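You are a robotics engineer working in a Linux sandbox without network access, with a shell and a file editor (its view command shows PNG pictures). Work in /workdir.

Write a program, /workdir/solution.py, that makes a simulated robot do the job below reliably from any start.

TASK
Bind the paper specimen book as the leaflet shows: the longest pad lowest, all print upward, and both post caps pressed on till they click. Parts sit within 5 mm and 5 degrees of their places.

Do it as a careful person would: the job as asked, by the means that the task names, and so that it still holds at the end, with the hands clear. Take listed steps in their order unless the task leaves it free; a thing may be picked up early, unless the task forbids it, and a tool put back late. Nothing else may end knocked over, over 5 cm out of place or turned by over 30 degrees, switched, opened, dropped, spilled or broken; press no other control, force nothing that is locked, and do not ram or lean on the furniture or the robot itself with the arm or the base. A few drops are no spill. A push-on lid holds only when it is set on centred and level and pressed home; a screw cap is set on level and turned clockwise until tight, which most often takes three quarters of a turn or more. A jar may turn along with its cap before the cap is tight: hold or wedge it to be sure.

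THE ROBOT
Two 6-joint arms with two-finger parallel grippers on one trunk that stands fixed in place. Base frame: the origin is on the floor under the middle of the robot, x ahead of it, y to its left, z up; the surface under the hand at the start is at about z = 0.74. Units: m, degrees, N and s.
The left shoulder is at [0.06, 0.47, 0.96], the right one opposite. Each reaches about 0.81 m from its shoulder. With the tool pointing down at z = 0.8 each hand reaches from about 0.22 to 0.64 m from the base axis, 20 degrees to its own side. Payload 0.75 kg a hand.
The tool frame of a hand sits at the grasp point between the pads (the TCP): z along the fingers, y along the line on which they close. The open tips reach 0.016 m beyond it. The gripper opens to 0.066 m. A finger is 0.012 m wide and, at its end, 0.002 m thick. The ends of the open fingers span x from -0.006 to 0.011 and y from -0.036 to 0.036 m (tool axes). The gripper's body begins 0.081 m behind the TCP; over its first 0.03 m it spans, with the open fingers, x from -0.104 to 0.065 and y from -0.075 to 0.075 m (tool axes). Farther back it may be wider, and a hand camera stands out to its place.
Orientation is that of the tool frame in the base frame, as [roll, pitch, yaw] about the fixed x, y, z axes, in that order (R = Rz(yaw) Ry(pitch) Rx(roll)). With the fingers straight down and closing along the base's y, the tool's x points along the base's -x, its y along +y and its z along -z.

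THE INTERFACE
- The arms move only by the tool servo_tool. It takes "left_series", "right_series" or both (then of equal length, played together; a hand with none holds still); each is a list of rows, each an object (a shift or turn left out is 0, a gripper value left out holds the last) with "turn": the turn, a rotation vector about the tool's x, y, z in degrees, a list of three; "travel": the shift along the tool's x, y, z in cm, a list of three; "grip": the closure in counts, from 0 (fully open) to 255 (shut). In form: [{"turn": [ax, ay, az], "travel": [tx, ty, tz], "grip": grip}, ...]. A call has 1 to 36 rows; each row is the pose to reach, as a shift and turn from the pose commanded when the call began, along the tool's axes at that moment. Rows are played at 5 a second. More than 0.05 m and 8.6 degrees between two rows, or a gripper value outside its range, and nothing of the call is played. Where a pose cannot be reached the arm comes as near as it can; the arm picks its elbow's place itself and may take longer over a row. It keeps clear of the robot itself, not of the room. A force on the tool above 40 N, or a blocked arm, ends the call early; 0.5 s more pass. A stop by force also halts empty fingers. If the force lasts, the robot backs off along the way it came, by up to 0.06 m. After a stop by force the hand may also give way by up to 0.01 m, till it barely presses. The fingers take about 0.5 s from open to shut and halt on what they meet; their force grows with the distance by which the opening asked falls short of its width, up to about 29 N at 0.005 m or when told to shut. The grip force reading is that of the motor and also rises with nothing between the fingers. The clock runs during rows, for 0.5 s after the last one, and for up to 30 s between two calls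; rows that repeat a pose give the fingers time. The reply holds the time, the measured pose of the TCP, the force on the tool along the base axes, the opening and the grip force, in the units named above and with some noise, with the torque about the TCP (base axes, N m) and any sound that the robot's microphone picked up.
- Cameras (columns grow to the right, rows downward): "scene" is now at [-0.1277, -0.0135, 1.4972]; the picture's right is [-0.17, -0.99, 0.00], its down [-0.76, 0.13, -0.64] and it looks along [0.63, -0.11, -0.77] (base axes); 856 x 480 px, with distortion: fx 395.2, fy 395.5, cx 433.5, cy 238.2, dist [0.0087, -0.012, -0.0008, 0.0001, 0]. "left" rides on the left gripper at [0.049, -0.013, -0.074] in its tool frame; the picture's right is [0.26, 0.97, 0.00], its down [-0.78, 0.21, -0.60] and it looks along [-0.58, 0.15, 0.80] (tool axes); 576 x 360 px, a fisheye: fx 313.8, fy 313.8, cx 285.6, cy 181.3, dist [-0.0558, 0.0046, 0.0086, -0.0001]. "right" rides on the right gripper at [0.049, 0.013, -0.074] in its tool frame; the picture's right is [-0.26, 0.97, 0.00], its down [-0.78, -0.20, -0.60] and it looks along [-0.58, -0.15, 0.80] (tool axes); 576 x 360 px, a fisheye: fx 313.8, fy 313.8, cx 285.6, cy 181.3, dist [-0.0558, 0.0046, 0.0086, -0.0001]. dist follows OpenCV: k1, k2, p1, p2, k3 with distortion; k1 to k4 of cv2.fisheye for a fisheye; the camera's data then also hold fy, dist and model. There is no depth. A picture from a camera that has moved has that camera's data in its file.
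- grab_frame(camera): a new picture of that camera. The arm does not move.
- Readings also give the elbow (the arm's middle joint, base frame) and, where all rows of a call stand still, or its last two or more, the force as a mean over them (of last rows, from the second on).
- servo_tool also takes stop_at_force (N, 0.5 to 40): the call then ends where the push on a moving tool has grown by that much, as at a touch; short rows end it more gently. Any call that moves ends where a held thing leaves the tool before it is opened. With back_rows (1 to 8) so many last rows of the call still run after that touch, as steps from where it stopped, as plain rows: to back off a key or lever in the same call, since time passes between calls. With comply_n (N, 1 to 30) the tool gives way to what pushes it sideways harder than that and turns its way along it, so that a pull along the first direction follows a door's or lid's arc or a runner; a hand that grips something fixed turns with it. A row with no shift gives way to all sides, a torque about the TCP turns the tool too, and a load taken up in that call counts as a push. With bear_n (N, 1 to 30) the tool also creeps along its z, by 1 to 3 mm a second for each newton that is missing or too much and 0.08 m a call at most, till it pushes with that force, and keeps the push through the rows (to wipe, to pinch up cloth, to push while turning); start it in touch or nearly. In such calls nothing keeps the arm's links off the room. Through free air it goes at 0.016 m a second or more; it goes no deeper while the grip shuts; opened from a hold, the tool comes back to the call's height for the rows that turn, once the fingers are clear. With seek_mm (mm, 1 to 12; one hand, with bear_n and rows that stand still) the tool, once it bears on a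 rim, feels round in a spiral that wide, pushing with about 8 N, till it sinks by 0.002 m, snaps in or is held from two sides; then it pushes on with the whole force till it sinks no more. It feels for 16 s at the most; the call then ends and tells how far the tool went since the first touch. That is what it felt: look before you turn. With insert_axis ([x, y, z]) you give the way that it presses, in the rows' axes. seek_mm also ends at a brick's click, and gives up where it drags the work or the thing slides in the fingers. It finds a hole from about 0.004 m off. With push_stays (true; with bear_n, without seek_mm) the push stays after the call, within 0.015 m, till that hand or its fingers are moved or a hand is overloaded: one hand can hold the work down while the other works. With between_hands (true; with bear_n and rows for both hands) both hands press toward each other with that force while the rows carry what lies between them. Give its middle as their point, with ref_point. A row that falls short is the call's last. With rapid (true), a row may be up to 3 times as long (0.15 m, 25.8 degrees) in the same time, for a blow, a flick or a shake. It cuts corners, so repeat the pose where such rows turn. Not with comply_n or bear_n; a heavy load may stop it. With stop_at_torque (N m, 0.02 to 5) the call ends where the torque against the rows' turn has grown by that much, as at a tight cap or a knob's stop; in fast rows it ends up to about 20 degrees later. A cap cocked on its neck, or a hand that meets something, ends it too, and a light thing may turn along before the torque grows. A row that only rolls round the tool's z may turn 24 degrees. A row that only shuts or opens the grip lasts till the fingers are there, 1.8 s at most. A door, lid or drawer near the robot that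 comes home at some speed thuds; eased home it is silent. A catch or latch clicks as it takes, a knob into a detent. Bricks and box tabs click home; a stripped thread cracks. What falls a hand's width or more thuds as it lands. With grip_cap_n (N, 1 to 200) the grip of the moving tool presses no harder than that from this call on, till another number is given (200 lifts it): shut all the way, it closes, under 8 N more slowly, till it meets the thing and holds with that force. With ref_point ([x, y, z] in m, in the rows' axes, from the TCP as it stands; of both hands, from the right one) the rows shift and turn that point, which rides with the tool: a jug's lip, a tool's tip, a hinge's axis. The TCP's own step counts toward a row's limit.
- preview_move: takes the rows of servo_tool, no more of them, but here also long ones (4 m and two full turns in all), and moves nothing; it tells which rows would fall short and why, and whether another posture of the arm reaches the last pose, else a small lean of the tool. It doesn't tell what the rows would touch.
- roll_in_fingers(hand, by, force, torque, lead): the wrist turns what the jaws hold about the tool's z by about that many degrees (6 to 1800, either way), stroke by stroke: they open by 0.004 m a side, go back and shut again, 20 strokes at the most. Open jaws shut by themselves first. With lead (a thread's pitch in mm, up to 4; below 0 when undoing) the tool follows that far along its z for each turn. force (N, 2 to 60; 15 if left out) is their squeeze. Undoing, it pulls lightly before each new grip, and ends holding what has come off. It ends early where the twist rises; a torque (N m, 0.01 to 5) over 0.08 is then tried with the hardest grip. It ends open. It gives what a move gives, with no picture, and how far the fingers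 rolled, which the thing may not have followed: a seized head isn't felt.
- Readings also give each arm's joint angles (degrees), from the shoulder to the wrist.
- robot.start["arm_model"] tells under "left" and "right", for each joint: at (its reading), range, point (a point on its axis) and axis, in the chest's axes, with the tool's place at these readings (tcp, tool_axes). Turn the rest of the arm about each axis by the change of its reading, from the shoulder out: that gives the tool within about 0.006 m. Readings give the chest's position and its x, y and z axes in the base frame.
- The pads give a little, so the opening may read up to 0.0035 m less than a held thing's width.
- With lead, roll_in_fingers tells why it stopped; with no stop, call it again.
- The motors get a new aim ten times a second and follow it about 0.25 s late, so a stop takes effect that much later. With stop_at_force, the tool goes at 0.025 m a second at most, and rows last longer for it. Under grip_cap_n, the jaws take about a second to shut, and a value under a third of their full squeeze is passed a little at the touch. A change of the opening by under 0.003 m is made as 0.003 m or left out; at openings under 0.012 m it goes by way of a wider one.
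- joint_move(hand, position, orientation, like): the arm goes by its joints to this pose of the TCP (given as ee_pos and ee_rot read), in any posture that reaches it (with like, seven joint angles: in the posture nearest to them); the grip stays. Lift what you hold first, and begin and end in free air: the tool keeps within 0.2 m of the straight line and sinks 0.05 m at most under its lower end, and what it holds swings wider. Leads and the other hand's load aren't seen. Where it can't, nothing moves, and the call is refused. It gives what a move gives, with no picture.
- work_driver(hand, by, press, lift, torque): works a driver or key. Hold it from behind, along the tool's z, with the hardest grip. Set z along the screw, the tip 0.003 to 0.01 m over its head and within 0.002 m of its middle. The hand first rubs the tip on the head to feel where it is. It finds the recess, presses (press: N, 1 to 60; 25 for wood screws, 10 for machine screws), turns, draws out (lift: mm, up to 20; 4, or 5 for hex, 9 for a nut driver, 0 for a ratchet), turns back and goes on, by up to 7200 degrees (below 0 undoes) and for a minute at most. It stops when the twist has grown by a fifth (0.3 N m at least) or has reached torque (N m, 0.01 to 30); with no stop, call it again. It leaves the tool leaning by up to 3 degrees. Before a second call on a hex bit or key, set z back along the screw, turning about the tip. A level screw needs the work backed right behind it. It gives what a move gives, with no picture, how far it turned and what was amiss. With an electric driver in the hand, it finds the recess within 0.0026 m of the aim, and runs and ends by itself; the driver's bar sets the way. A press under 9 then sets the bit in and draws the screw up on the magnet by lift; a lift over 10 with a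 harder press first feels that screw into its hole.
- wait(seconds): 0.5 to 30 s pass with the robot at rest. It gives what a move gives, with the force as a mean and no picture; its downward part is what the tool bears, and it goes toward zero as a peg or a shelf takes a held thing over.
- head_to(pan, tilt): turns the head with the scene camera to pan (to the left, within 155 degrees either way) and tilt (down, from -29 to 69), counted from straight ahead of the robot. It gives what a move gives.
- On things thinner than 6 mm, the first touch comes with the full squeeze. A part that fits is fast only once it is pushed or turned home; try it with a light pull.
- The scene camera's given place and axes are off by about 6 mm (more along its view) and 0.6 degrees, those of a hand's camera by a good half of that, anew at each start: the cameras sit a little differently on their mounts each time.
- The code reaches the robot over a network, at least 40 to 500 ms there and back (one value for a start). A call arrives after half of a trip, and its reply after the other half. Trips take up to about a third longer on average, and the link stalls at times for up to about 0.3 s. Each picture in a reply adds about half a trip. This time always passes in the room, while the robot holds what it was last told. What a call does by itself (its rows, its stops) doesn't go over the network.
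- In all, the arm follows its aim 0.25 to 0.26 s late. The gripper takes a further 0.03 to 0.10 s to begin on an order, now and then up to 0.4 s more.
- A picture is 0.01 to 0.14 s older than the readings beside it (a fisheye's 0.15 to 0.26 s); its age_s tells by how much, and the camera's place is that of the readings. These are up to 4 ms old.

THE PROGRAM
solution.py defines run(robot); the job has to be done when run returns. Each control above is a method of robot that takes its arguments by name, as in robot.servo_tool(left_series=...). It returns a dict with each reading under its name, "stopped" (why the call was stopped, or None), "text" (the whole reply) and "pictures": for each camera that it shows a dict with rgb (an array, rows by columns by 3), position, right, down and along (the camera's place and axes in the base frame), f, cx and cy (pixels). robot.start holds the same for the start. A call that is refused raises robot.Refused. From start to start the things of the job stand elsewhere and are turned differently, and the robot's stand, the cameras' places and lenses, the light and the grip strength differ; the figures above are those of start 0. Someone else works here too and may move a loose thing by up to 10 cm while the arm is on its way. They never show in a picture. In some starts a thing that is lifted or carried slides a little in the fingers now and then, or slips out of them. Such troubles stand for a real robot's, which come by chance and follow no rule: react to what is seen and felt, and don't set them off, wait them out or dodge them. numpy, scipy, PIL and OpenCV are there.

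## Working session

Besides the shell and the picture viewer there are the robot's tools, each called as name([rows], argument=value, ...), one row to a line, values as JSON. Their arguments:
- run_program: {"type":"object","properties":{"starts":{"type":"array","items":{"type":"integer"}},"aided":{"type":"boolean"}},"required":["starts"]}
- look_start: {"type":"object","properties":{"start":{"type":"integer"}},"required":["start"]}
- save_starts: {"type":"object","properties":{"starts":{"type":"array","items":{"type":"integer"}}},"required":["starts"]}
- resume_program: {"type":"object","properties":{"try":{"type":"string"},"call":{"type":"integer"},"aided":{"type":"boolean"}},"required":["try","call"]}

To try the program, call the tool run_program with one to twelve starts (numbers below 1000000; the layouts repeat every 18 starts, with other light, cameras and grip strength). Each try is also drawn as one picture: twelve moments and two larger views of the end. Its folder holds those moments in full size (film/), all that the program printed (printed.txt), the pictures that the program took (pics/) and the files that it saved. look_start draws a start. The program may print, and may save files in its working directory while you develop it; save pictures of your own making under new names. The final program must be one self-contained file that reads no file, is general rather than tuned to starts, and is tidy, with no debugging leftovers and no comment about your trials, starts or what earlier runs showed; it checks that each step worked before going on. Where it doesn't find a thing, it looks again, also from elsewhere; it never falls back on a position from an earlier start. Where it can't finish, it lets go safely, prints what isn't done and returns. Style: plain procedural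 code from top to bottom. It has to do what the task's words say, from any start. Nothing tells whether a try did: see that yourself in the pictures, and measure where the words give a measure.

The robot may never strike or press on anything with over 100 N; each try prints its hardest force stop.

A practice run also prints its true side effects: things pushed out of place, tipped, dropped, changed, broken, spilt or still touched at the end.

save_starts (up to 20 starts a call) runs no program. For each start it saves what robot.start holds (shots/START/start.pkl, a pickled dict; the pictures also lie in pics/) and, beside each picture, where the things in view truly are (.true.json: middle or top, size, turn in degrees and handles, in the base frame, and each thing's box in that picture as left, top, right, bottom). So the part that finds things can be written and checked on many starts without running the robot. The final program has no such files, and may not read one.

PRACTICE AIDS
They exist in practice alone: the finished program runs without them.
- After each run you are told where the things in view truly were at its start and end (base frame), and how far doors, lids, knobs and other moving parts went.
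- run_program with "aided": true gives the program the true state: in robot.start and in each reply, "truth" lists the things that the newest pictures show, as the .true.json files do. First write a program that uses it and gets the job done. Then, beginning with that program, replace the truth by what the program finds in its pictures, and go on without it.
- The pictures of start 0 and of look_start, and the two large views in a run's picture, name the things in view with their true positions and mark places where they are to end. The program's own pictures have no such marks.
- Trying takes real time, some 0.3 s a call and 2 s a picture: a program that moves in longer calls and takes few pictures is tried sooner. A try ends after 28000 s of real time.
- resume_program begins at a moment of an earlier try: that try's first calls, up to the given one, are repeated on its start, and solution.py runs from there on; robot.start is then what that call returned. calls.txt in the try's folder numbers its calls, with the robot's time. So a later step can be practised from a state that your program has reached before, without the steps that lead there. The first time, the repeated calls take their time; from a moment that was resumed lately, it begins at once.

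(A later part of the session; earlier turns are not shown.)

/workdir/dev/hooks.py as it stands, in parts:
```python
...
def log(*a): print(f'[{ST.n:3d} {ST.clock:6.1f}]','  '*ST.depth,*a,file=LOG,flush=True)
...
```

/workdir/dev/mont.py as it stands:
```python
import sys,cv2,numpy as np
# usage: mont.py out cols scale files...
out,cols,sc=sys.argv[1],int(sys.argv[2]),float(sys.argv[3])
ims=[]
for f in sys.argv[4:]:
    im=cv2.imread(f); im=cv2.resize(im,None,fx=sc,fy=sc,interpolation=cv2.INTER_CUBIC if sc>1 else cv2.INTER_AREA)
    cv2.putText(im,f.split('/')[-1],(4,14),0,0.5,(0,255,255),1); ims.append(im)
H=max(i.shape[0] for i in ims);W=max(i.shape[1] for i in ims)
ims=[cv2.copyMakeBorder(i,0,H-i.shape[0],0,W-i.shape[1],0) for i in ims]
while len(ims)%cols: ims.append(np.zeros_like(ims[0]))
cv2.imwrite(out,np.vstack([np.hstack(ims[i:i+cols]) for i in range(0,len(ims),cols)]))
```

run_program(starts=[3,6,9,1], aided=true)

```text
start 3: the program ran to its end; ended at 603 s after 270 calls; force stops 0; side effects: none; picture: runs/016_start3/film.png
truly, at the start (base frame, m): back board middle [0.484, 0.207, 0.775], turned -90.0 degrees; green paper pad middle [0.348, -0.09, 0.744], turned -112.0 degrees; pink paper pad middle [0.429, 0.471, 0.744], turned -89.0 degrees; blue paper pad middle [0.469, 0.002, 0.744], turned 100.0 degrees; yellow paper pad middle [0.554, 0.487, 0.744], turned -85.0 degrees; orange paper pad middle [0.325, 0.508, 0.744], turned -55.0 degrees; white paper pad middle [0.334, 0.109, 0.744], turned 93.0 degrees; front cover middle [0.32, 0.28, 0.753], turned -77.0 degrees; spine bar middle [0.529, -0.166, 0.744], turned -157.0 degrees; post cap middle [0.556, 0.232, 0.746], turned 90.0 degrees; post cap middle [0.389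, 0.193, 0.746], turned -7.0 degrees
truly, at the end (base frame, m): back board middle [0.484, 0.21, 0.775], turned -90.0 degrees; green paper pad middle [0.484, 0.211, 0.748], turned -90.0 degrees; pink paper pad middle [0.484, 0.221, 0.756], turned -89.0 degrees; blue paper pad middle [0.306, -0.06, 0.744], turned 93.0 degrees; yellow paper pad middle [0.554, 0.487, 0.744], turned -85.0 degrees; orange paper pad middle [0.325, 0.508, 0.744], turned -55.0 degrees; white paper pad middle [0.334, 0.109, 0.744], turned 93.0 degrees; front cover middle [0.32, 0.28, 0.753], turned -77.0 degrees; spine bar middle [0.529, -0.166, 0.744], turned -157.0 degrees; post cap middle [0.556, 0.232, 0.746], turned 90.0 degrees; post cap middle [0.389, 0.193, 0.746], turned -7.0 degrees
Setback: the right arm was stopped: stopped in row 6 (right hand): the held thing left the tool; the commanded pose is now the measured one
Setback: the fingers missed the green pad
Setback: the left arm was stopped: stopped in row 6 (left hand): the held thing left the tool; the commanded pose is now the measured one
Setback: the blue pad lies the other way round
Setback: the blue pad lies the other way round
Setback: the blue pad lies the other way round
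Setback: the blue pad lies the other way round
Not in place: blue pad, yellow pad, orange pad, white pad, front cover, spine bar, first cap, second cap

start 6: the program ran to its end; ended at 699 s after 354 calls; force stops 0; side effects: none; picture: runs/016_start6/film.png
truly, at the start (base frame, m): back board middle [0.401, 0.119, 0.775], turned -78.0 degrees; green paper pad middle [0.294, -0.052, 0.744], turned -87.0 degrees; pink paper pad middle [0.387, 0.387, 0.744], turned -88.0 degrees; blue paper pad middle [0.47, -0.139, 0.744], turned -87.0 degrees; yellow paper pad middle [0.477, 0.323, 0.744], turned -90.0 degrees; orange paper pad middle [0.27, 0.51, 0.744], turned -79.0 degrees; white paper pad middle [0.39, -0.075, 0.744], turned -87.0 degrees; front cover middle [0.279, 0.205, 0.753], turned -86.0 degrees; spine bar middle [0.301, 0.364, 0.744], turned 133.0 degrees; post cap middle [0.297, -0.229, 0.746], turned 82.0 degrees; post cap middle [0.488, 0.121, 0.746], turned -108.0 degrees
truly, at the end (base frame, m): back board middle [0.412, 0.114, 0.775], turned -82.0 degrees; green paper pad middle [0.413, 0.116, 0.748], turned -82.0 degrees; pink paper pad middle [0.411, 0.125, 0.756], turned -82.0 degrees; blue paper pad middle [0.41, 0.135, 0.764], turned -81.0 degrees; yellow paper pad middle [0.409, 0.145, 0.772], turned -81.0 degrees; orange paper pad middle [0.407, 0.154, 0.78], turned -81.0 degrees; white paper pad middle [0.406, 0.163, 0.788], turned -81.0 degrees; front cover middle [0.404, 0.173, 0.793], turned -81.0 degrees; spine bar middle [0.399, 0.203, 0.799], turned 99.0 degrees; post cap middle [0.383, 0.201, 0.81], turned -52.0 degrees; post cap middle [0.416, 0.206, 0.81], turned -8.0 degrees
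The book is bound.

start 9: the program ran to its end; ended at 1000 s after 467 calls; force stops 2, the hardest at 40 N; side effects: none; picture: runs/016_start9/film.png
truly, at the start (base frame, m): back board middle [0.5, 0.173, 0.775], turned -140.0 degrees; green paper pad middle [0.386, -0.031, 0.744], turned 7.0 degrees; pink paper pad middle [0.418, 0.437, 0.744], turned 91.0 degrees; blue paper pad middle [0.561, -0.172, 0.744], turned 14.0 degrees; yellow paper pad middle [0.538, 0.441, 0.744], turned -48.0 degrees; orange paper pad middle [0.312, 0.411, 0.744], turned -81.0 degrees; white paper pad middle [0.332, 0.068, 0.744], turned -2.0 degrees; front cover middle [0.33, 0.21, 0.753], turned -123.0 degrees; spine bar middle [0.334, -0.129, 0.744], turned 173.0 degrees; post cap middle [0.421, -0.196, 0.746], turned 160.0 degrees; post cap middle [0.53, 0.035, 0.746], turned -173.0 degrees; specimen book leaflet middle [0.721, 0.127, 0.873], turned -89.0 degrees
truly, at the end (base frame, m): back board middle [0.525, 0.165, 0.775], turned -147.0 degrees; green paper pad middle [0.526, 0.166, 0.748], turned -147.0 degrees; pink paper pad middle [0.535, 0.171, 0.756], turned -147.0 degrees; blue paper pad middle [0.543, 0.176, 0.764], turned -147.0 degrees; yellow paper pad middle [0.551, 0.181, 0.772], turned -147.0 degrees; orange paper pad middle [0.559, 0.185, 0.78], turned -146.0 degrees; white paper pad middle [0.546, 0.193, 0.788], turned -146.0 degrees; front cover middle [0.557, 0.193, 0.793], turned -146.0 degrees; spine bar middle [0.605, 0.168, 0.767], turned -147.0 degrees; post cap middle [0.288, -0.017, 0.746], turned 156.0 degrees; post cap middle [0.618, 0.107, 0.749], turned 163.0 degrees
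Setback: the fingers missed the orange pad
Setback: the first cap does not click
Setback: the left arm was stopped: stopped in row 9 (left hand): the force on the tool passed its limit at 40 N (the readings are from after the stop); the commanded pose is now the measured one
Setback: the first cap does not click
Setback: the first cap does not click
Setback: the left arm was stopped: stopped in row 5 (left hand): the force on the tool passed its limit at 40 N (the readings are from after the stop); the commanded pose is now the measured one
Setback: the spine bar is not where it was
Not in place: first cap, second cap

start 1: the program ran to its end; ended at 980 s after 465 calls; force stops 0; side effects: none; picture: runs/016_start1/film.png
truly, at the start (base frame, m): back board middle [0.494, 0.115, 0.775], turned -89.0 degrees; green paper pad middle [0.367, -0.142, 0.744], turned -86.0 degrees; pink paper pad middle [0.497, 0.349, 0.744], turned -95.0 degrees; blue paper pad middle [0.663, -0.235, 0.744], turned -59.0 degrees; yellow paper pad middle [0.59, 0.201, 0.744], turned -86.0 degrees; orange paper pad middle [0.382, 0.386, 0.744], turned 44.0 degrees; white paper pad middle [0.504, -0.254, 0.744], turned -140.0 degrees; front cover middle [0.385, 0.094, 0.753], turned -116.0 degrees; spine bar middle [0.584, 0.053, 0.744], turned 158.0 degrees; post cap middle [0.446, -0.016, 0.746], turned 13.0 degrees; post cap middle [0.668, 0.243, 0.746], turned 136.0 degrees
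truly, at the end (base frame, m): back board middle [0.498, 0.11, 0.775], turned -90.0 degrees; green paper pad middle [0.497, 0.113, 0.748], turned -90.0 degrees; pink paper pad middle [0.497, 0.122, 0.756], turned -90.0 degrees; blue paper pad middle [0.497, 0.131, 0.764], turned -90.0 degrees; yellow paper pad middle [0.497, 0.141, 0.772], turned -90.0 degrees; orange paper pad middle [0.497, 0.15, 0.78], turned -90.0 degrees; white paper pad middle [0.497, 0.16, 0.788], turned -90.0 degrees; front cover middle [0.497, 0.169, 0.793], turned -90.0 degrees; spine bar middle [0.497, 0.2, 0.799], turned 90.0 degrees; post cap middle [0.48, 0.2, 0.81], turned -150.0 degrees; post cap middle [0.668, 0.243, 0.746], turned 136.0 degrees
Setback: the first cap is not where it was
Setback: the first cap is not where it was
Setback: the first cap is not where it was
Setback: the first cap is not where it was
Setback: the first cap is not where it was
Setback: the second cap is not where it was
Setback: the second cap is not where it was
Not in place: second cap
```

```bash
cd /workdir && cat > dev/lg.sh <<'EOF'
#!/bin/bash
# lg.sh rundir from to : log lines between call numbers
awk -v a=$2 -v b=$3 '{n=substr($0,2,index($0," ")>2&&substr($0,5,1)!=" "?4:3)+0; if(n>=a&&n<=b) print}' runs/$1/log.txt | grep -vE "set_opening|reach_for|plan_step|\] +(land|come_down|survey)( |$)" | sed -E 's/^\[ *([0-9]+) +[0-9.]+\] +/\1 /; s/  +/ /g' | cut -c1-${4:-170}
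EOF
chmod +x dev/lg.sh; grep -E "PLAN|SETBACK" runs/016_start3/log.txt | sed -E 's/  +/ /g' | cut -c1-120; dev/lg.sh 016_start3 20 75
```

```text
[ 26 56.1] PLAN green pad right ('carry', 0.088, 180, 0) (0.333,0.008,0.7400,-96)
[ 35 76.7] SETBACK the right arm was stopped: stopped in row 6 (right hand): the held thing left the tool; the commanded
[ 42 89.0] PLAN green pad right ('carry', 0.088, 180, 0) (0.323,0.014,0.7400,-95)
[ 60 128.8] PLAN green pad left ('bind', 0.014, 0, 0) None
[ 76 162.2] SETBACK the fingers missed the green pad
[ 82 174.2] PLAN green pad left ('bind', 0.014, 0, 0) None
[108 229.0] PLAN pink pad left ('bind', 0.012, 0, 0) None
[117 249.2] SETBACK the left arm was stopped: stopped in row 6 (left hand): the held thing left the tool; the commanded 
[124 261.0] PLAN pink pad left ('bind', 0.012, 0, 0) None
[152 317.7] PLAN blue pad right ('carry', 0.069, 180, -35) (0.306,-0.007,0.7400,-4)
[174 380.9] PLAN blue pad left ('bind', 0.01, 0, 0) None
[178 391.7] SETBACK the blue pad lies the other way round
[184 404.1] PLAN blue pad right ('carry', 0.069, 180, 0) (0.322,0.011,0.7400,-96)
[204 451.1] PLAN blue pad left ('bind', 0.01, 0, 0) None
[208 460.6] SETBACK the blue pad lies the other way round
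[214 471.4] PLAN blue pad right ('carry', 0.069, 0, 0) (0.289,-0.019,0.7400,3)
[233 515.7] PLAN blue pad left ('bind', 0.01, 0, 0) None
[237 526.9] SETBACK the blue pad lies the other way round
[243 539.5] PLAN blue pad right ('carry', 0.069, 180, 0) (0.308,-0.000,0.7400,-88)
[261 582.7] PLAN blue pad left ('bind', 0.01, 0, 0) None
[265 592.3] SETBACK the blue pad lies the other way round
21 look finge:9/././. green:9/9/./. white:9/9/./. spine:9/9/./. blue:--
23 look finge:9/././. green:./9/./.
23 cal [-0.42 0.25 -0.77 -1.41 1.25 1.97 0.83 -0.02 0.27] [0.44 0.57 0.94 0.25 0.55 0.41 0.57 0.69 0.47]
26 found back[13.1 -3. 0.1] yaw0 green[ 6.9 -4.4 -0.1] yaw-1 pink[13.8 -3.6 -0. ] yaw1 blue[11.1 -5.7 -0. ] yaw-1 yello[20.6 5.1 -0.1] yaw1 orang[ 7.4 4.4 -0. ] yaw1 whit
26 PLAN green pad right ('carry', 0.088, 180, 0) (0.333,0.008,0.7400,-96)
26 take right green pad ('carry', 0.088, 180, 0)
28 look finge:9/././. *green:9/9/9/. back:9/9/./. blue:-- spine:9/9/./. white:9/9/./. err[ 5.3 -5. 0. ] yaw-1 ttilt0
30 look finge:9/././. *green:9/9/9/. blue:6/9/./. white:9/9/./. spine:9/9/./. err[ 5.3 -4.9 0.1] yaw-1 ttilt0
33 landed [-0.5 -0.2 0.5] rot [ 0.1 0.3 -0.2] F [2.2, 2.3, -1.2]
34 opening 0.0551 33.3
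35 TEXT stopped in row 6 (right hand): the held thing left the tool; the commanded pose is now the measured one
35 SETBACK the right arm was stopped: stopped in row 6 (right hand): the held thing left the tool; the commanded pose is now the measured one
35 recover left
35 recover right
36 opening 0.0657 0.0
37 opening 0.0657 0.1
42 found back[12.9 -2. 0. ] yaw-0 green[ 6.2 -5. 0. ] yaw0 pink[14.9 -2.1 -0. ] yaw1 blue[18.4 -7.3 -0. ] yaw-1 yello[22.1 6.6 -0.1] yaw1 orang[ 8.2 6. -0. ] yaw1 white[ 
42 PLAN green pad right ('carry', 0.088, 180, 0) (0.323,0.014,0.7400,-95)
42 take right green pad ('carry', 0.088, 180, 0)
44 look finge:9/././. *green:9/9/9/. back:9/9/./. spine:9/9/./. blue:-- white:9/9/./. err[ 4.8 -4.5 0.1] yaw-1 ttilt0
46 look finge:9/././. *green:9/9/9/. blue:6/9/./. white:9/9/./. spine:9/9/./. err[ 4.4 -4.8 0.1] yaw-1 ttilt0
49 landed [-0.3 -0.9 -0. ] rot [ 0.2 0.3 -0.2] F [-3.3, -4.6, -0.9]
50 opening 0.0551 33.2
51 put_down right (0.323,0.014,0.7400,-95)
55 landed [-0.8 -2.3 0.2] rot [-0.2 0.5 -0.3] F [-4.5, -4.7, 3.2]
56 opening 0.0657 0.0
60 found back[12.4 -2.1 -0. ] yaw-0 green[ 5.3 -2.2 0. ] yaw-1 pink[15.1 -2. -0. ] yaw1 blue[18.2 -7.7 -0. ] yaw-0 yello[22.2 6.6 -0.1] yaw1 orang[ 8.3 6.2 -0. ] yaw1 whi
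60 PLAN green pad left ('bind', 0.014, 0, 0) None
60 take left green pad ('bind', 0.014, 0, 0)
62 look finge:9/././. *green:9/8/9/. blue:9/9/./. err[ 4.2 -4.4 -0.1] yaw-1 ttilt0
64 look finge:9/././. *green:9/9/9/. blue:-- err[ 2.9 -3.4 -0. ] yaw-1 ttilt0
75 landed [ -6.4 -10.6 4.9] rot [10.1 -4.3 -5. ] F [3.9, -4.3, 2.9]
```

```bash
cd /workdir && dev/lg.sh 016_start3 108 124; dev/lg.sh 016_start3 152 208;  python dev/mont.py v.png 3 0.6 runs/016_start3/d{026,028,064,154,176,178}.jpg; python - <<'EOF'
import pickle
R=pickle.load(open('/workdir/runs/016_start3/replies.pkl','rb'))
for n,name,k,r in R:
    if n in range(65,77): print(n,r['left_ee_pos'],r['left_ee_rot'],r['left_contact_force'],r['left_joint angles'])
    if n in (34,35,116,117): print(n,[r[s+'_opening'] for s in('left','right')],[r[s+'_finger_force'] for s in('left','right')],[r[s+'_ee_pos'] for s in('left','right')],r.get('heard'))
EOF
```

```text
108 found back[14.2 -7.3 0.1] yaw1 pink[11.3 -6.8 -0. ] yaw1 blue[16.2 -6.6 -0.3] yaw1 yello[18.3 2.2 -0.1] yaw1 orang[ 4.7 0.9 -0. ] yaw1 white[ 2. -9.8 0.1] yaw1 front[
108 PLAN pink pad left ('bind', 0.012, 0, 0) None
108 take left pink pad ('bind', 0.012, 0, 0)
110 look finge:9/././. *pink:9/9/9/. green:9/9/./9 yello:7/9/9/. orang:8/././. err[10.2 -3.5 0.2] yaw0 ttilt0
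112 look finge:9/././. *pink:9/9/9/. yello:9/9/9/. orang:9/./0/. err[ 9.9 -3.7 0.1] yaw0 ttilt0
115 landed [ 0.5 -0.1 0.2] rot [-0.1 0.2 -0.2] F [-0.4, 0.8, -1.7]
116 opening 0.0551 33.3
117 TEXT stopped in row 6 (left hand): the held thing left the tool; the commanded pose is now the measured one
117 SETBACK the left arm was stopped: stopped in row 6 (left hand): the held thing left the tool; the commanded pose is now the measured one
117 recover left
118 opening 0.0657 0.0
119 opening 0.0657 0.1
121 recover right
124 found back[11.6 -5.4 0.1] yaw1 pink[7. 0.7 0. ] yaw-0 blue[13.9 -4.1 -0.3] yaw1 yello[10.4 -3.5 -0. ] yaw1 orang[ 3.6 3.2 -0.1] yaw0 white[ 0.1 -7.6 0.1] yaw1 front[ 
124 PLAN pink pad left ('bind', 0.012, 0, 0) None
124 take left pink pad ('bind', 0.012, 0, 0)
152 found back[ 8.2 -5.8 0.1] yaw1 blue[ 9. -6.2 -0.4] yaw1 yello[ 9.2 -2.6 0.1] yaw0 orang[ 8.4 -3.6 -0.1] yaw0 white[-0.2 -7.2 0.1] yaw1 front[ 6.9 -7.2 -2.2] yaw1 spin
152 PLAN blue pad right ('carry', 0.069, 180, -35) (0.306,-0.007,0.7400,-4)
152 take right blue pad ('carry', 0.069, 180, -35)
154 look finge:9/././. *blue:9/9/9/. white:9/9/9/. err[ 2.8 -6.4 -0.4] yaw-0 ttilt0
156 look finge:9/././. *blue:9/9/9/. white:9/9/9/. err[ 2.5 -6.6 -0.4] yaw-0 ttilt0
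159 landed [-1.1 -0.1 0.6] rot [-0.9 -0.2 -0.1] F [0.0, -0.3, -1.3]
160 opening 0.0551 32.8
161 put_down right (0.306,-0.007,0.7400,-4)
168 landed [-4.4 3.4 1.2] rot [ 0.5 -0.2 0.6] F [-1.0, -4.3, 1.4]
169 opening 0.0661 0.1
174 found back[ 8.1 -5.7 0.1] yaw1 blue[ 9.2 -9.7 0. ] yaw-0 yello[ 9.3 -2.7 0.1] yaw0 orang[ 8.7 -3.5 -0.1] yaw0 white[ 5.5 -4.8 0.1] yaw-1 front[ 7. -7.1 -2.2] yaw1 spi
174 PLAN blue pad left ('bind', 0.01, 0, 0) None
174 take left blue pad ('bind', 0.01, 0, 0)
176 look finge:9/././. *blue:9/9/9/. white:9/9/9/. front:9/9/./. err[ 2.4 -7.3 -0.1] yaw1 ttilt0
178 look finge:9/././. *blue:8/9/0/. white:-- err[ 2.4 -7.3 -0.1] yaw0 ttilt0
178 SETBACK the blue pad lies the other way round
178 recover left
179 opening 0.0661 0.0
181 recover right
184 found back[ 8.3 -5. 0.1] yaw1 blue[ 2.4 -7.3 -0.1] yaw-180 yello[ 8.9 -1.9 0.1] yaw0 orang[ 8. -2.8 -0.1] yaw0 white[ 1.4 -7.3 0.2] yaw1 front[ 0.6 -2.5 -1.6] yaw0 sp
184 PLAN blue pad right ('carry', 0.069, 180, 0) (0.322,0.011,0.7400,-96)
184 take right blue pad ('carry', 0.069, 180, 0)
186 look finge:9/././. *blue:9/9/2/. white:9/9/9/. spine:9/9/./. err[ 3.5 -5.9 -0.1] yaw179 ttilt0
188 look finge:9/././. *blue:9/9/1/. white:-- err[ 1.7 -6.3 -0.1] yaw179 ttilt0
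192 landed [ 0.1 -1. -0.2] rot [-0.4 0. 0.3] F [-2.2, -2.1, -0.4]
193 opening 0.0551 33.0
194 put_down right (0.322,0.011,0.7400,-96)
199 landed [0.8 0.5 0.6] rot [ 0.2 -0.3 -0.3] F [-3.8, -5.8, -0.3]
200 opening 0.0657 0.0
204 found back[ 8. -5.3 0.1] yaw1 blue[ 1.1 -8.9 0. ] yaw179 yello[ 8.9 -2.3 0.1] yaw0 orang[ 8.1 -3. -0.1] yaw0 white[ 2.9 -6. 0.1] yaw-0 front[ 0.4 -2.7 -1.6] yaw0 spin
204 PLAN blue pad left ('bind', 0.01, 0, 0) None
204 take left blue pad ('bind', 0.01, 0, 0)
206 look finge:9/././. *blue:9/9/1/. err[ 2.2 -6.8 -0. ] yaw-179 ttilt0
208 look finge:9/././. *blue:9/9/1/. err[ 1.6 -6.2 -0. ] yaw-180 ttilt0
208 SETBACK the blue pad lies the other way round
208 recover left
34 [0.0661, 0.0551] [0.1, 33.3] [[0.272, 0.5425, 1.052], [0.3493, -0.0859, 0.7574]] None
35 [0.0661, 0.0] [0.0, 25.9] [[0.272, 0.5425, 1.052], [0.349, -0.0865, 0.7868]] None
65 [0.3147, 0.0011, 0.7591] [-176.4, -1.0, 87.0] [-0.2, 0.7, 5.1] [60.6, 53.0, 0.0, 63.6, 2.7, 66.2, -33.6]
66 [0.3187, -0.004, 0.7624] [-176.2, 0.6, 87.7] [2.7, -5.7, -0.9] [60.1, 53.0, 0.0, 62.9, 3.8, 65.7, -33.9]
67 [0.3187, -0.0033, 0.7651] [-175.0, 0.6, 88.3] [-5.4, 8.6, -0.1] [59.7, 53.1, 0.0, 62.4, 5.0, 66.8, -34.2]
68 [0.319, -0.0039, 0.7668] [-174.2, 1.0, 88.8] [-1.2, 0.1, -1.1] [59.3, 53.1, 0.0, 62.0, 5.9, 67.3, -34.3]
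69 [0.3199, -0.0047, 0.7695] [-173.5, 1.5, 89.3] [-4.5, 7.3, 0.9] [59.0, 53.1, 0.0, 61.5, 6.8, 67.7, -34.5]
70 [0.3218, -0.0059, 0.7726] [-172.8, 2.1, 89.9] [-5.5, 8.2, -0.3] [58.6, 53.1, 0.0, 60.9, 7.7, 68.2, -34.7]
71 [0.3224, -0.0073, 0.7757] [-171.9, 2.6, 90.4] [0.5, 0.0, 0.1] [58.2, 53.1, 0.0, 60.4, 8.8, 68.8, -35.0]
72 [0.3229, -0.0075, 0.7775] [-170.9, 3.1, 91.0] [-3.1, 4.9, -0.7] [57.7, 53.1, 0.0, 60.1, 10.0, 69.2, -35.3]
73 [0.3233, -0.0087, 0.7807] [-170.1, 3.6, 91.5] [-3.5, 6.2, -0.5] [57.4, 53.1, 0.0, 59.6, 11.0, 69.8, -35.5]
74 [0.3176, -0.006, 0.763] [-168.1, 2.4, 91.6] [2.9, -5.2, 0.5] [57.4, 55.4, 0.0, 58.9, 12.1, 70.4, -35.9]
75 [0.3152, -0.0084, 0.7622] [-167.0, 2.7, 91.8] [3.9, -4.3, 2.9] [57.3, 55.9, 0.0, 58.2, 13.2, 70.9, -36.0]
76 [0.3155, -0.0088, 0.7627] [-167.0, 2.9, 91.9] [5.6, -9.2, -0.2] [57.3, 55.8, 0.0, 58.3, 13.3, 70.7, -36.1]
116 [0.0551, 0.0661] [33.3, 0.0] [[0.4282, 0.5331, 0.758], [0.2837, -0.5456, 1.0456]] None
117 [0.0, 0.0661] [24.5, 0.1] [[0.4292, 0.5335, 0.7894], [0.2836, -0.5456, 1.0456]] None
```

View /workdir/v.png

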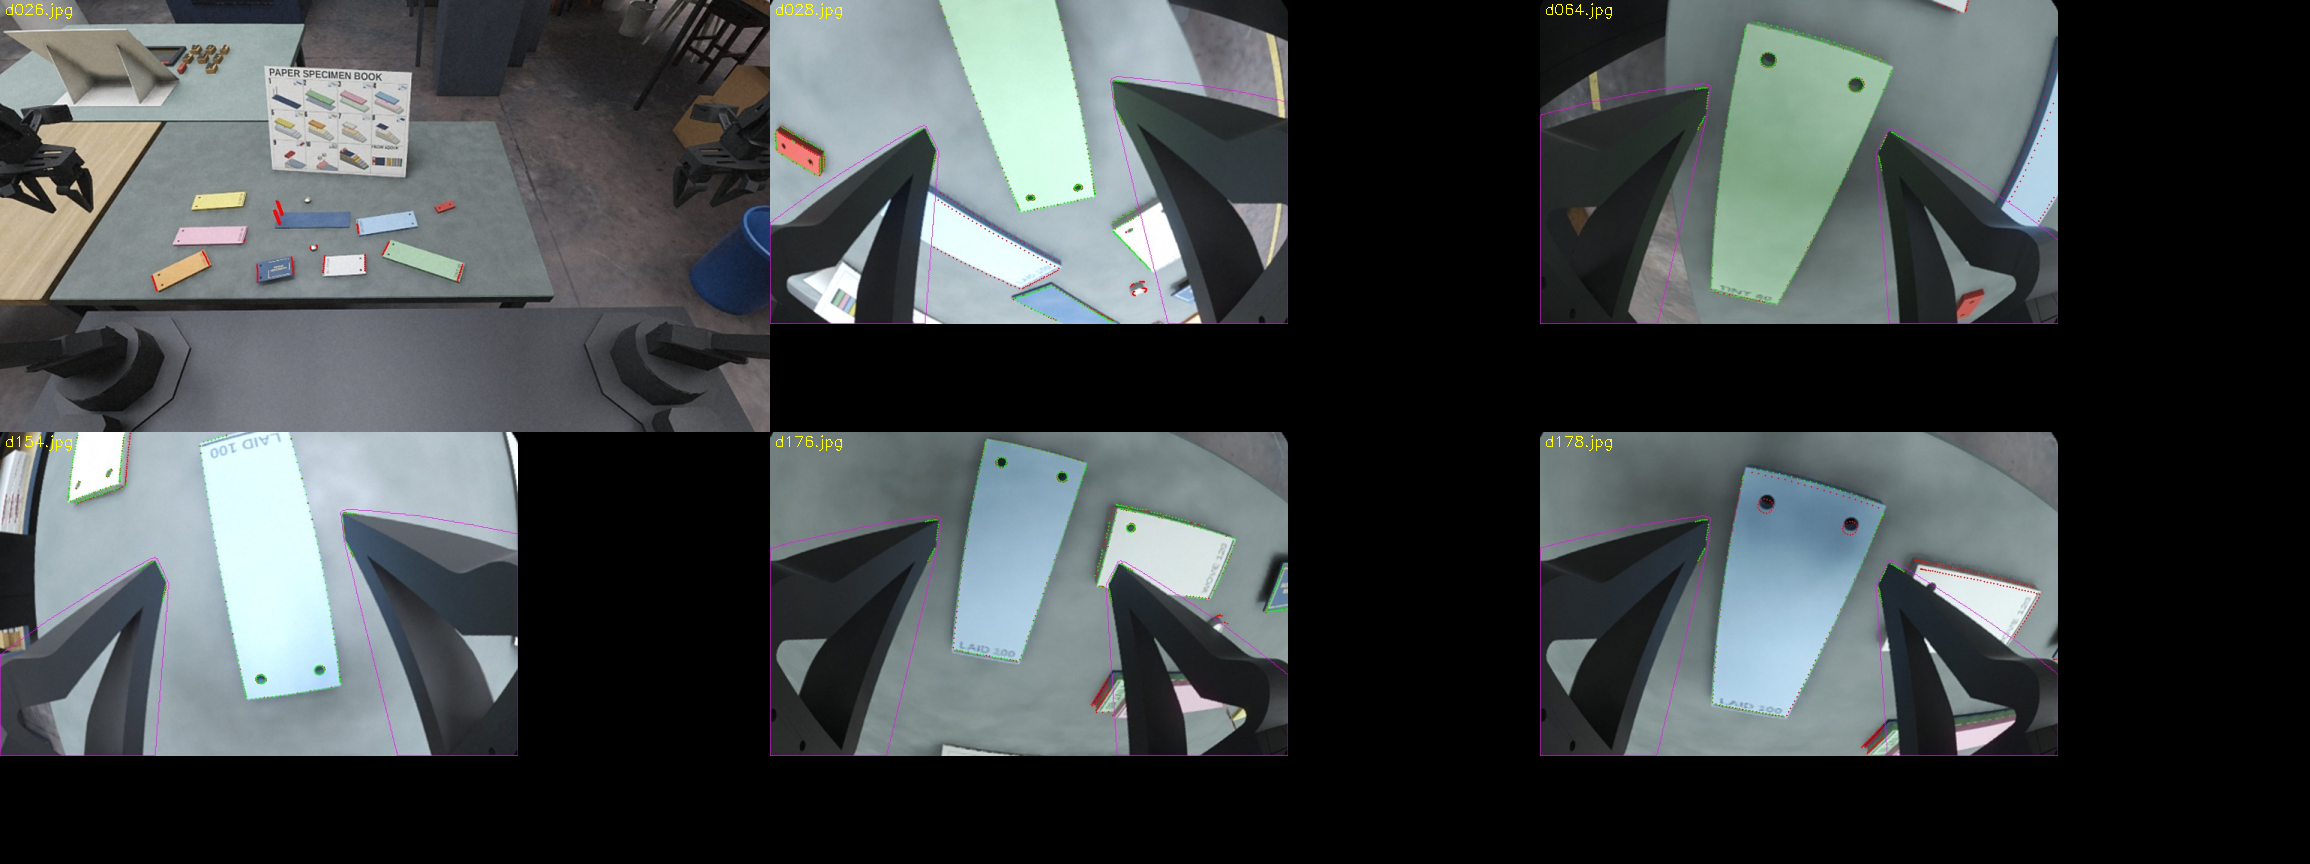

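```bash
cd /workdir && wc -l src/*.py dev/*.py && cat src/p1.py
```

```text
   278 src/p1.py
   325 src/p2.py
   242 src/p3.py
   149 src/p4.py
   237 src/p5.py
   320 src/p6.py
    14 dev/an1.py
    16 dev/an2.py
    35 dev/an3.py
    32 dev/an4.py
    27 dev/an5.py
    23 dev/an6.py
    11 dev/an7.py
    56 dev/an8.py
    33 dev/base.py
    10 dev/c1.py
    23 dev/c2.py
    15 dev/c3.py
     7 dev/c4.py
    19 dev/c5.py
    24 dev/c6.py
    19 dev/cam.py
    23 dev/col.py
    13 dev/crop.py
    21 dev/dbg.py
     4 dev/e1.py
    15 dev/e2.py
    24 dev/e3.py
    24 dev/e4.py
    25 dev/e5.py
    19 dev/e6.py
     7 dev/ed.py
    55 dev/exp_common.py
    89 dev/hooks.py
    29 dev/kin.py
    25 dev/lay.py
     6 dev/lib.py
    11 dev/mont.py
    66 dev/mot.py
    17 dev/ov0.py
    49 dev/rp.py
    22 dev/t1.py
    45 dev/t2.py
    13 dev/t3.py
    17 dev/t4.py
    31 dev/t5.py
    19 dev/t6.py
    25 dev/t7.py
     9 dev/t8.py
    41 dev/t9.py
    93 dev/vis.py
    13 dev/x1.py
  2765 total
"""Bind the paper specimen book.

The head camera finds the parts. The hand cameras match their edges to a model, which also
calibrates the arms. Each part is brought within reach, threaded on the posts and checked;
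the caps are pressed on last. Lengths are in metres and angles in radians.
"""
from collections import Counter
from types import SimpleNamespace

import cv2
import numpy as np
from scipy.linalg import block_diag
from scipy.spatial.transform import Rotation

MM, DEG = 1e-3, np.pi / 180
inv, norm = np.linalg.inv, np.linalg.norm

# A part's frame lies on its underside, midway between the holes; x points to the tail.
TABLE = 0.74
WIDTH, LEAD, HOLE_Y, HOLE_RADIUS = 56 * MM, 12 * MM, 17.1 * MM, 2.9 * MM
POST_TOP, POST_RADIUS = 70 * MM, 2.5 * MM
CAP_RADIUS, CAP_WALL, CAP_HEIGHT, REST_HEIGHT = 9 * MM, 10 * MM, 12 * MM, 12 * MM
# In the leaflet's order: name, kind, length and thickness (mm), and RGB less that of the table.
LAYERS = [
    ("back board", "board", 204, 3, (-33, -17, 18)),
    ("green pad", "pad", 200, 8, (46, 68, 43)),
    ("pink pad", "pad", 181, 8, (98, 59, 75)),
    ("blue pad", "pad", 162, 8, (50, 66, 89)),
    ("yellow pad", "pad", 143, 8, (101, 88, 22)),
    ("orange pad", "pad", 124, 8, (98, 54, 2)),
    ("white pad", "pad", 105, 8, (96, 89, 92)),
    ("front cover", "cover", 86, 3, (-32, -18, 12)),
    ("spine bar", "bar", 24, 8, (67, -28, -31)),
]

UPPER_ARM, FOREARM, HAND = 0.3058, 0.300, 0.200
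FULL_OPENING, TIP_Z, TIP_X = 66 * MM, 16 * MM, 5 * MM


class Record(SimpleNamespace):
    __eq__, __ne__, __hash__ = object.__eq__, object.__ne__, object.__hash__


class Setback(Exception):
    """A step did not work, so that the scene has to be looked at afresh."""


# ---------------------------------------------------------------- geometry

def spin_about(axis, angle):
    """Rotation matrices about a coordinate axis, for one angle or an array of them."""
    i, j = (axis + 1) % 3, (axis + 2) % 3
    R = np.zeros(np.shape(angle) + (3, 3))
    R[..., axis, axis] = 1
    R[..., i, i] = R[..., j, j] = np.cos(angle)
    R[..., j, i] = np.sin(angle)
    R[..., i, j] = -R[..., j, i]
    return R


def pose(position=(0, 0, 0), R=np.eye(3)):
    T = np.eye(4)
    T[:3, :3], T[:3, 3] = R, position
    return T


def flat(x, y, z, yaw=0.0):
    return pose((x, y, z), spin_about(2, yaw))


def pointing_down(yaw, pitch=0.0):
    """Tool axes: the hand camera looks towards yaw, and pitch swings the fingers that way."""
    return spin_about(2, yaw) @ spin_about(1, np.pi - pitch)


def nudge(six):
    return pose(six[:3], cv2.Rodrigues(np.array(six[3:], float))[0])


def as_six(T):
    return np.r_[T[:3, 3], Rotation.from_matrix(T[:3, :3]).as_rotvec()]


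def apply(T, points):
    """Move points by a pose, or a list of points by each of an array of poses."""
    if T.ndim == 2:
        return np.asarray(points) @ T[:3, :3].T + T[:3, 3]
    return points @ np.swapaxes(T[:, :3, :3], 1, 2) + T[:, None, :3, 3]


def raised(T, height):
    return pose((0, 0, height)) @ T


def yaw_of(T):
    return np.arctan2(T[1, 0], T[0, 0])


def tilt_of(T):
    return np.arccos(min(1.0, T[2, 2]))


def lattice(*axes):
    return np.stack(np.meshgrid(*axes, indexing="ij"), -1).reshape(-1, len(axes))


def spread(shift, turn):
    """Standard deviations of a pose, from mm and degrees (one value, or one for each axis)."""
    return np.r_[np.ones(3) * shift * MM, np.ones(3) * turn * DEG]


# ---------------------------------------------------------------- arm kinematics

def forward(arm, q):
    """Tool pose for azimuth, shoulder lean, elbow bend, forearm roll, wrist pitch and spin."""
    upper = spin_about(2, q[0]) @ spin_about(1, q[1])
    fore = upper @ spin_about(1, q[2])
    R = fore @ spin_about(2, q[3]) @ spin_about(1, q[4]) @ spin_about(2, q[5])
    return pose(arm.shoulder + UPPER_ARM * upper[:, 2] + FOREARM * fore[:, 2] + HAND * R[:, 2], R)


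def joints_for(arm, T):
    """Joint angles for one tool pose or an array of them; the elbow is straight if too far."""
    wrist = T[..., :3, 3] - HAND * T[..., :3, 2] - arm.shoulder
    cosine = ((wrist ** 2).sum(-1) - UPPER_ARM ** 2 - FOREARM ** 2) / (2 * UPPER_ARM * FOREARM)
    bend = np.arccos(np.clip(cosine, -1, 1))
    lean = (np.arctan2(norm(wrist[..., :2], axis=-1), wrist[..., 2])
            - np.arctan2(FOREARM * np.sin(bend), UPPER_ARM + FOREARM * np.cos(bend)))
    azimuth = np.arctan2(wrist[..., 1], wrist[..., 0])
    M = spin_about(1, -lean - bend) @ spin_about(2, -azimuth) @ T[..., :3, :3]
    return np.stack([azimuth, lean, bend, np.arctan2(M[..., 1, 2], M[..., 0, 2]),
                     np.arccos(np.clip(M[..., 2, 2], -1, 1)),
                     np.arctan2(M[..., 2, 1], -M[..., 2, 0])], -1)


def wrist_radius(q):
    return UPPER_ARM * np.sin(q[..., 1]) + FOREARM * np.sin(q[..., 1] + q[..., 2])


def joint_errors(q, calibration):
    """How far the joints truly stand from their readings: offsets, and sag under the weight."""
    errors, forearm = np.zeros(q.shape) + calibration[:6], q[..., 1] + q[..., 2]
    errors[..., 1] += calibration[6] * (wrist_radius(q) / 0.5 - 1)
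    errors[..., 2] += calibration[7] * (np.sin(forearm) - 0.8)
    errors[..., 4] += calibration[8] * np.sin(forearm + q[..., 4])
    return errors


# ---------------------------------------------------------------- belief
# One Kalman filter (job.x, job.P) holds the errors of the arms, of their cameras and of the
# parts' poses. A body hangs on a parent: on nothing, on the board or on an arm.

ARM_DRIFT = spread(1.2, 0.3)
LYING = spread([4, 4, 0.2], [0.1, 0.1, 3])


def new_slot(job, sigma):
    job.x = np.r_[job.x, np.zeros(len(sigma))]
    job.P = block_diag(job.P, np.diag(np.square(sigma)))
    return np.arange(len(job.x) - len(sigma), len(job.x))


def new_body(job, kind, sigma, parent=None, anchor=np.eye(4), **more):
    return Record(kind=kind, slot=new_slot(job, sigma), parent=parent, anchor=anchor, **more)


def where(body, x):
    if body is None:
        return np.eye(4)
    own = x[body.slot]
    if body.kind == "arm":
        return forward(body, body.q + joint_errors(body.q, own)) @ nudge(own[9:])
    return where(body.parent, x) @ body.anchor @ nudge(own)


def sensitivity(body, x):
    """How the body shifts and turns about the base origin with each entry of the state."""
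    J = np.zeros((6, len(x)))
    back, link = inv(where(body, x)), body
    while link is not None:
        for i in link.slot:
            moved = x.copy()
            moved[i] += 1e-6
            D = where(body, moved) @ back
            J[:, i] = np.r_[D[:3, 3], D[2, 1], D[0, 2], D[1, 0]] / 1e-6
        link = link.parent
    return J


def assume(job, part, T, sigma, parent=None):
    """Forget what was known of a part and take it to be at T, give or take sigma."""
    part.parent, part.anchor, part.known = parent, inv(where(parent, job.x)) @ T, True
    job.x[part.slot] = job.P[part.slot] = job.P[:, part.slot] = 0
    loosen(job, part, sigma)


def loosen(job, part, sigma, frame=np.eye(4)):
    """Allow that a part has moved by sigma along and about the axes of a frame within it."""
    R = frame[:3, :3]
    motions = np.block([[R, np.cross(frame[:3, 3], R.T).T], [0 * R, R]]) * sigma
    job.P[np.ix_(part.slot, part.slot)] += motions @ motions.T


def note_pose(job, arm, reading):
    """Take in a reading of the tool pose. The arm's local error drifts as it travels."""
    step = as_six(inv(forward(arm, arm.q)) @ reading)
    keep = np.exp(-(norm(step[:3]) + 0.1 * norm(step[3:])) / 0.15)
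    local = arm.slot[9:]
    job.x[local] *= keep
    job.P[local] *= keep
    job.P[:, local] *= keep
    job.P[local, local] += (1 - keep ** 2) * ARM_DRIFT ** 2
    arm.q = joints_for(arm, reading)


def note_touch(job, body, points, height):
    """Take in that the lowest of these points of a body rests at this height."""
    x, y, z = min(apply(where(body, job.x), points), key=lambda point: point[2])
    slope = np.array([0, 0, 1, y, -x, 0]) @ sensitivity(body, job.x)
    gain = job.P @ slope / (slope @ job.P @ slope + (0.3 * MM) ** 2)
    job.x, job.P = job.x + gain * (height - z), job.P - np.outer(gain, slope @ job.P)


def read_pose(reply, side):
    turn = Rotation.from_euler("xyz", reply[side + "_ee_rot"], degrees=True)
    return pose(reply[side + "_ee_pos"], turn.as_matrix())


def picture_pose(picture):
    axes = np.transpose([picture["right"], picture["down"], picture["along"]])
    return pose(picture["position"], Rotation.from_matrix(axes).as_matrix())


def new_arm(job, side):
    sigma = np.r_[np.array([3, 2.5, 2.5, 5, 2.5, 2.5, 0.7, 0.7, 0.5]) * DEG, ARM_DRIFT]
    arm = new_body(job, "arm", sigma, name=side, grip=0, held=None, parked=False,
                   calibrated=False,
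                   lag=np.zeros((2, 6)),
                   shoulder=np.array([0.06, 0.47 if side == "left" else -0.47, 0.96]))
    start = job.robot.start
    arm.aim = read_pose(start, side)
    arm.q, arm.way = joints_for(arm, arm.aim), np.zeros(6)
    arm.opening = start[side + "_opening"]
    mount = inv(arm.aim) @ picture_pose(start["pictures"][side])
    arm.camera = new_body(job, "camera", spread([2.5, 2.5, 3.5], 0.35), arm, mount)
    arm.fingers = new_body(job, "fingers", spread(0.2, 0.1), arm, name="fingers",
                           rim=finger_rim())
    return arm


def new_part(job, name, kind, low, high, shade=None, seat=0.0, side=0.0):
    """A part with its bounds, its colour, and how high and how far aside it sits in the book."""
    return new_body(job, kind, LYING, name=name, low=np.array(low), high=np.array(high),
                    shade=shade, seat=seat, side=side, known=False, bound=kind == "board",
                    home=kind == "board", tries=Counter())


def new_job(robot):
    job = Record(robot=robot, x=np.zeros(0), P=np.zeros((0, 0)), leaflet=None, table=None,
                 parts=[], clicks=0, rng=np.random.default_rng(0))
    job.head = new_body(job, "camera", spread(6, 0.6))
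    job.arms = [new_arm(job, side) for side in ("left", "right")]
    height = 0.0
    for name, kind, length, thickness, shade in LAYERS:
        high = (length * MM - LEAD, WIDTH / 2, thickness * MM)
        job.parts.append(new_part(job, name, kind, (-LEAD, -WIDTH / 2, 0), high, shade, height))
        height += (thickness + 0.07) * MM
    for name, side in (("first cap", -HOLE_Y), ("second cap", HOLE_Y)):
        job.parts.append(new_part(job, name, "cap", (-CAP_RADIUS, -CAP_RADIUS, 0),
                                  (CAP_RADIUS, CAP_RADIUS, CAP_HEIGHT), None, height + MM, side))
    for part in job.parts:
        part.rim = cap_rim() if part.kind == "cap" else layer_rim(part, posts=part.bound)
    job.board = job.top = job.parts[0]
    job.rest = new_part(job, "cover rest", "rest", (-2 * MM, -18 * MM, -REST_HEIGHT),
                        (66 * MM, 18 * MM, 0))
    return job
```

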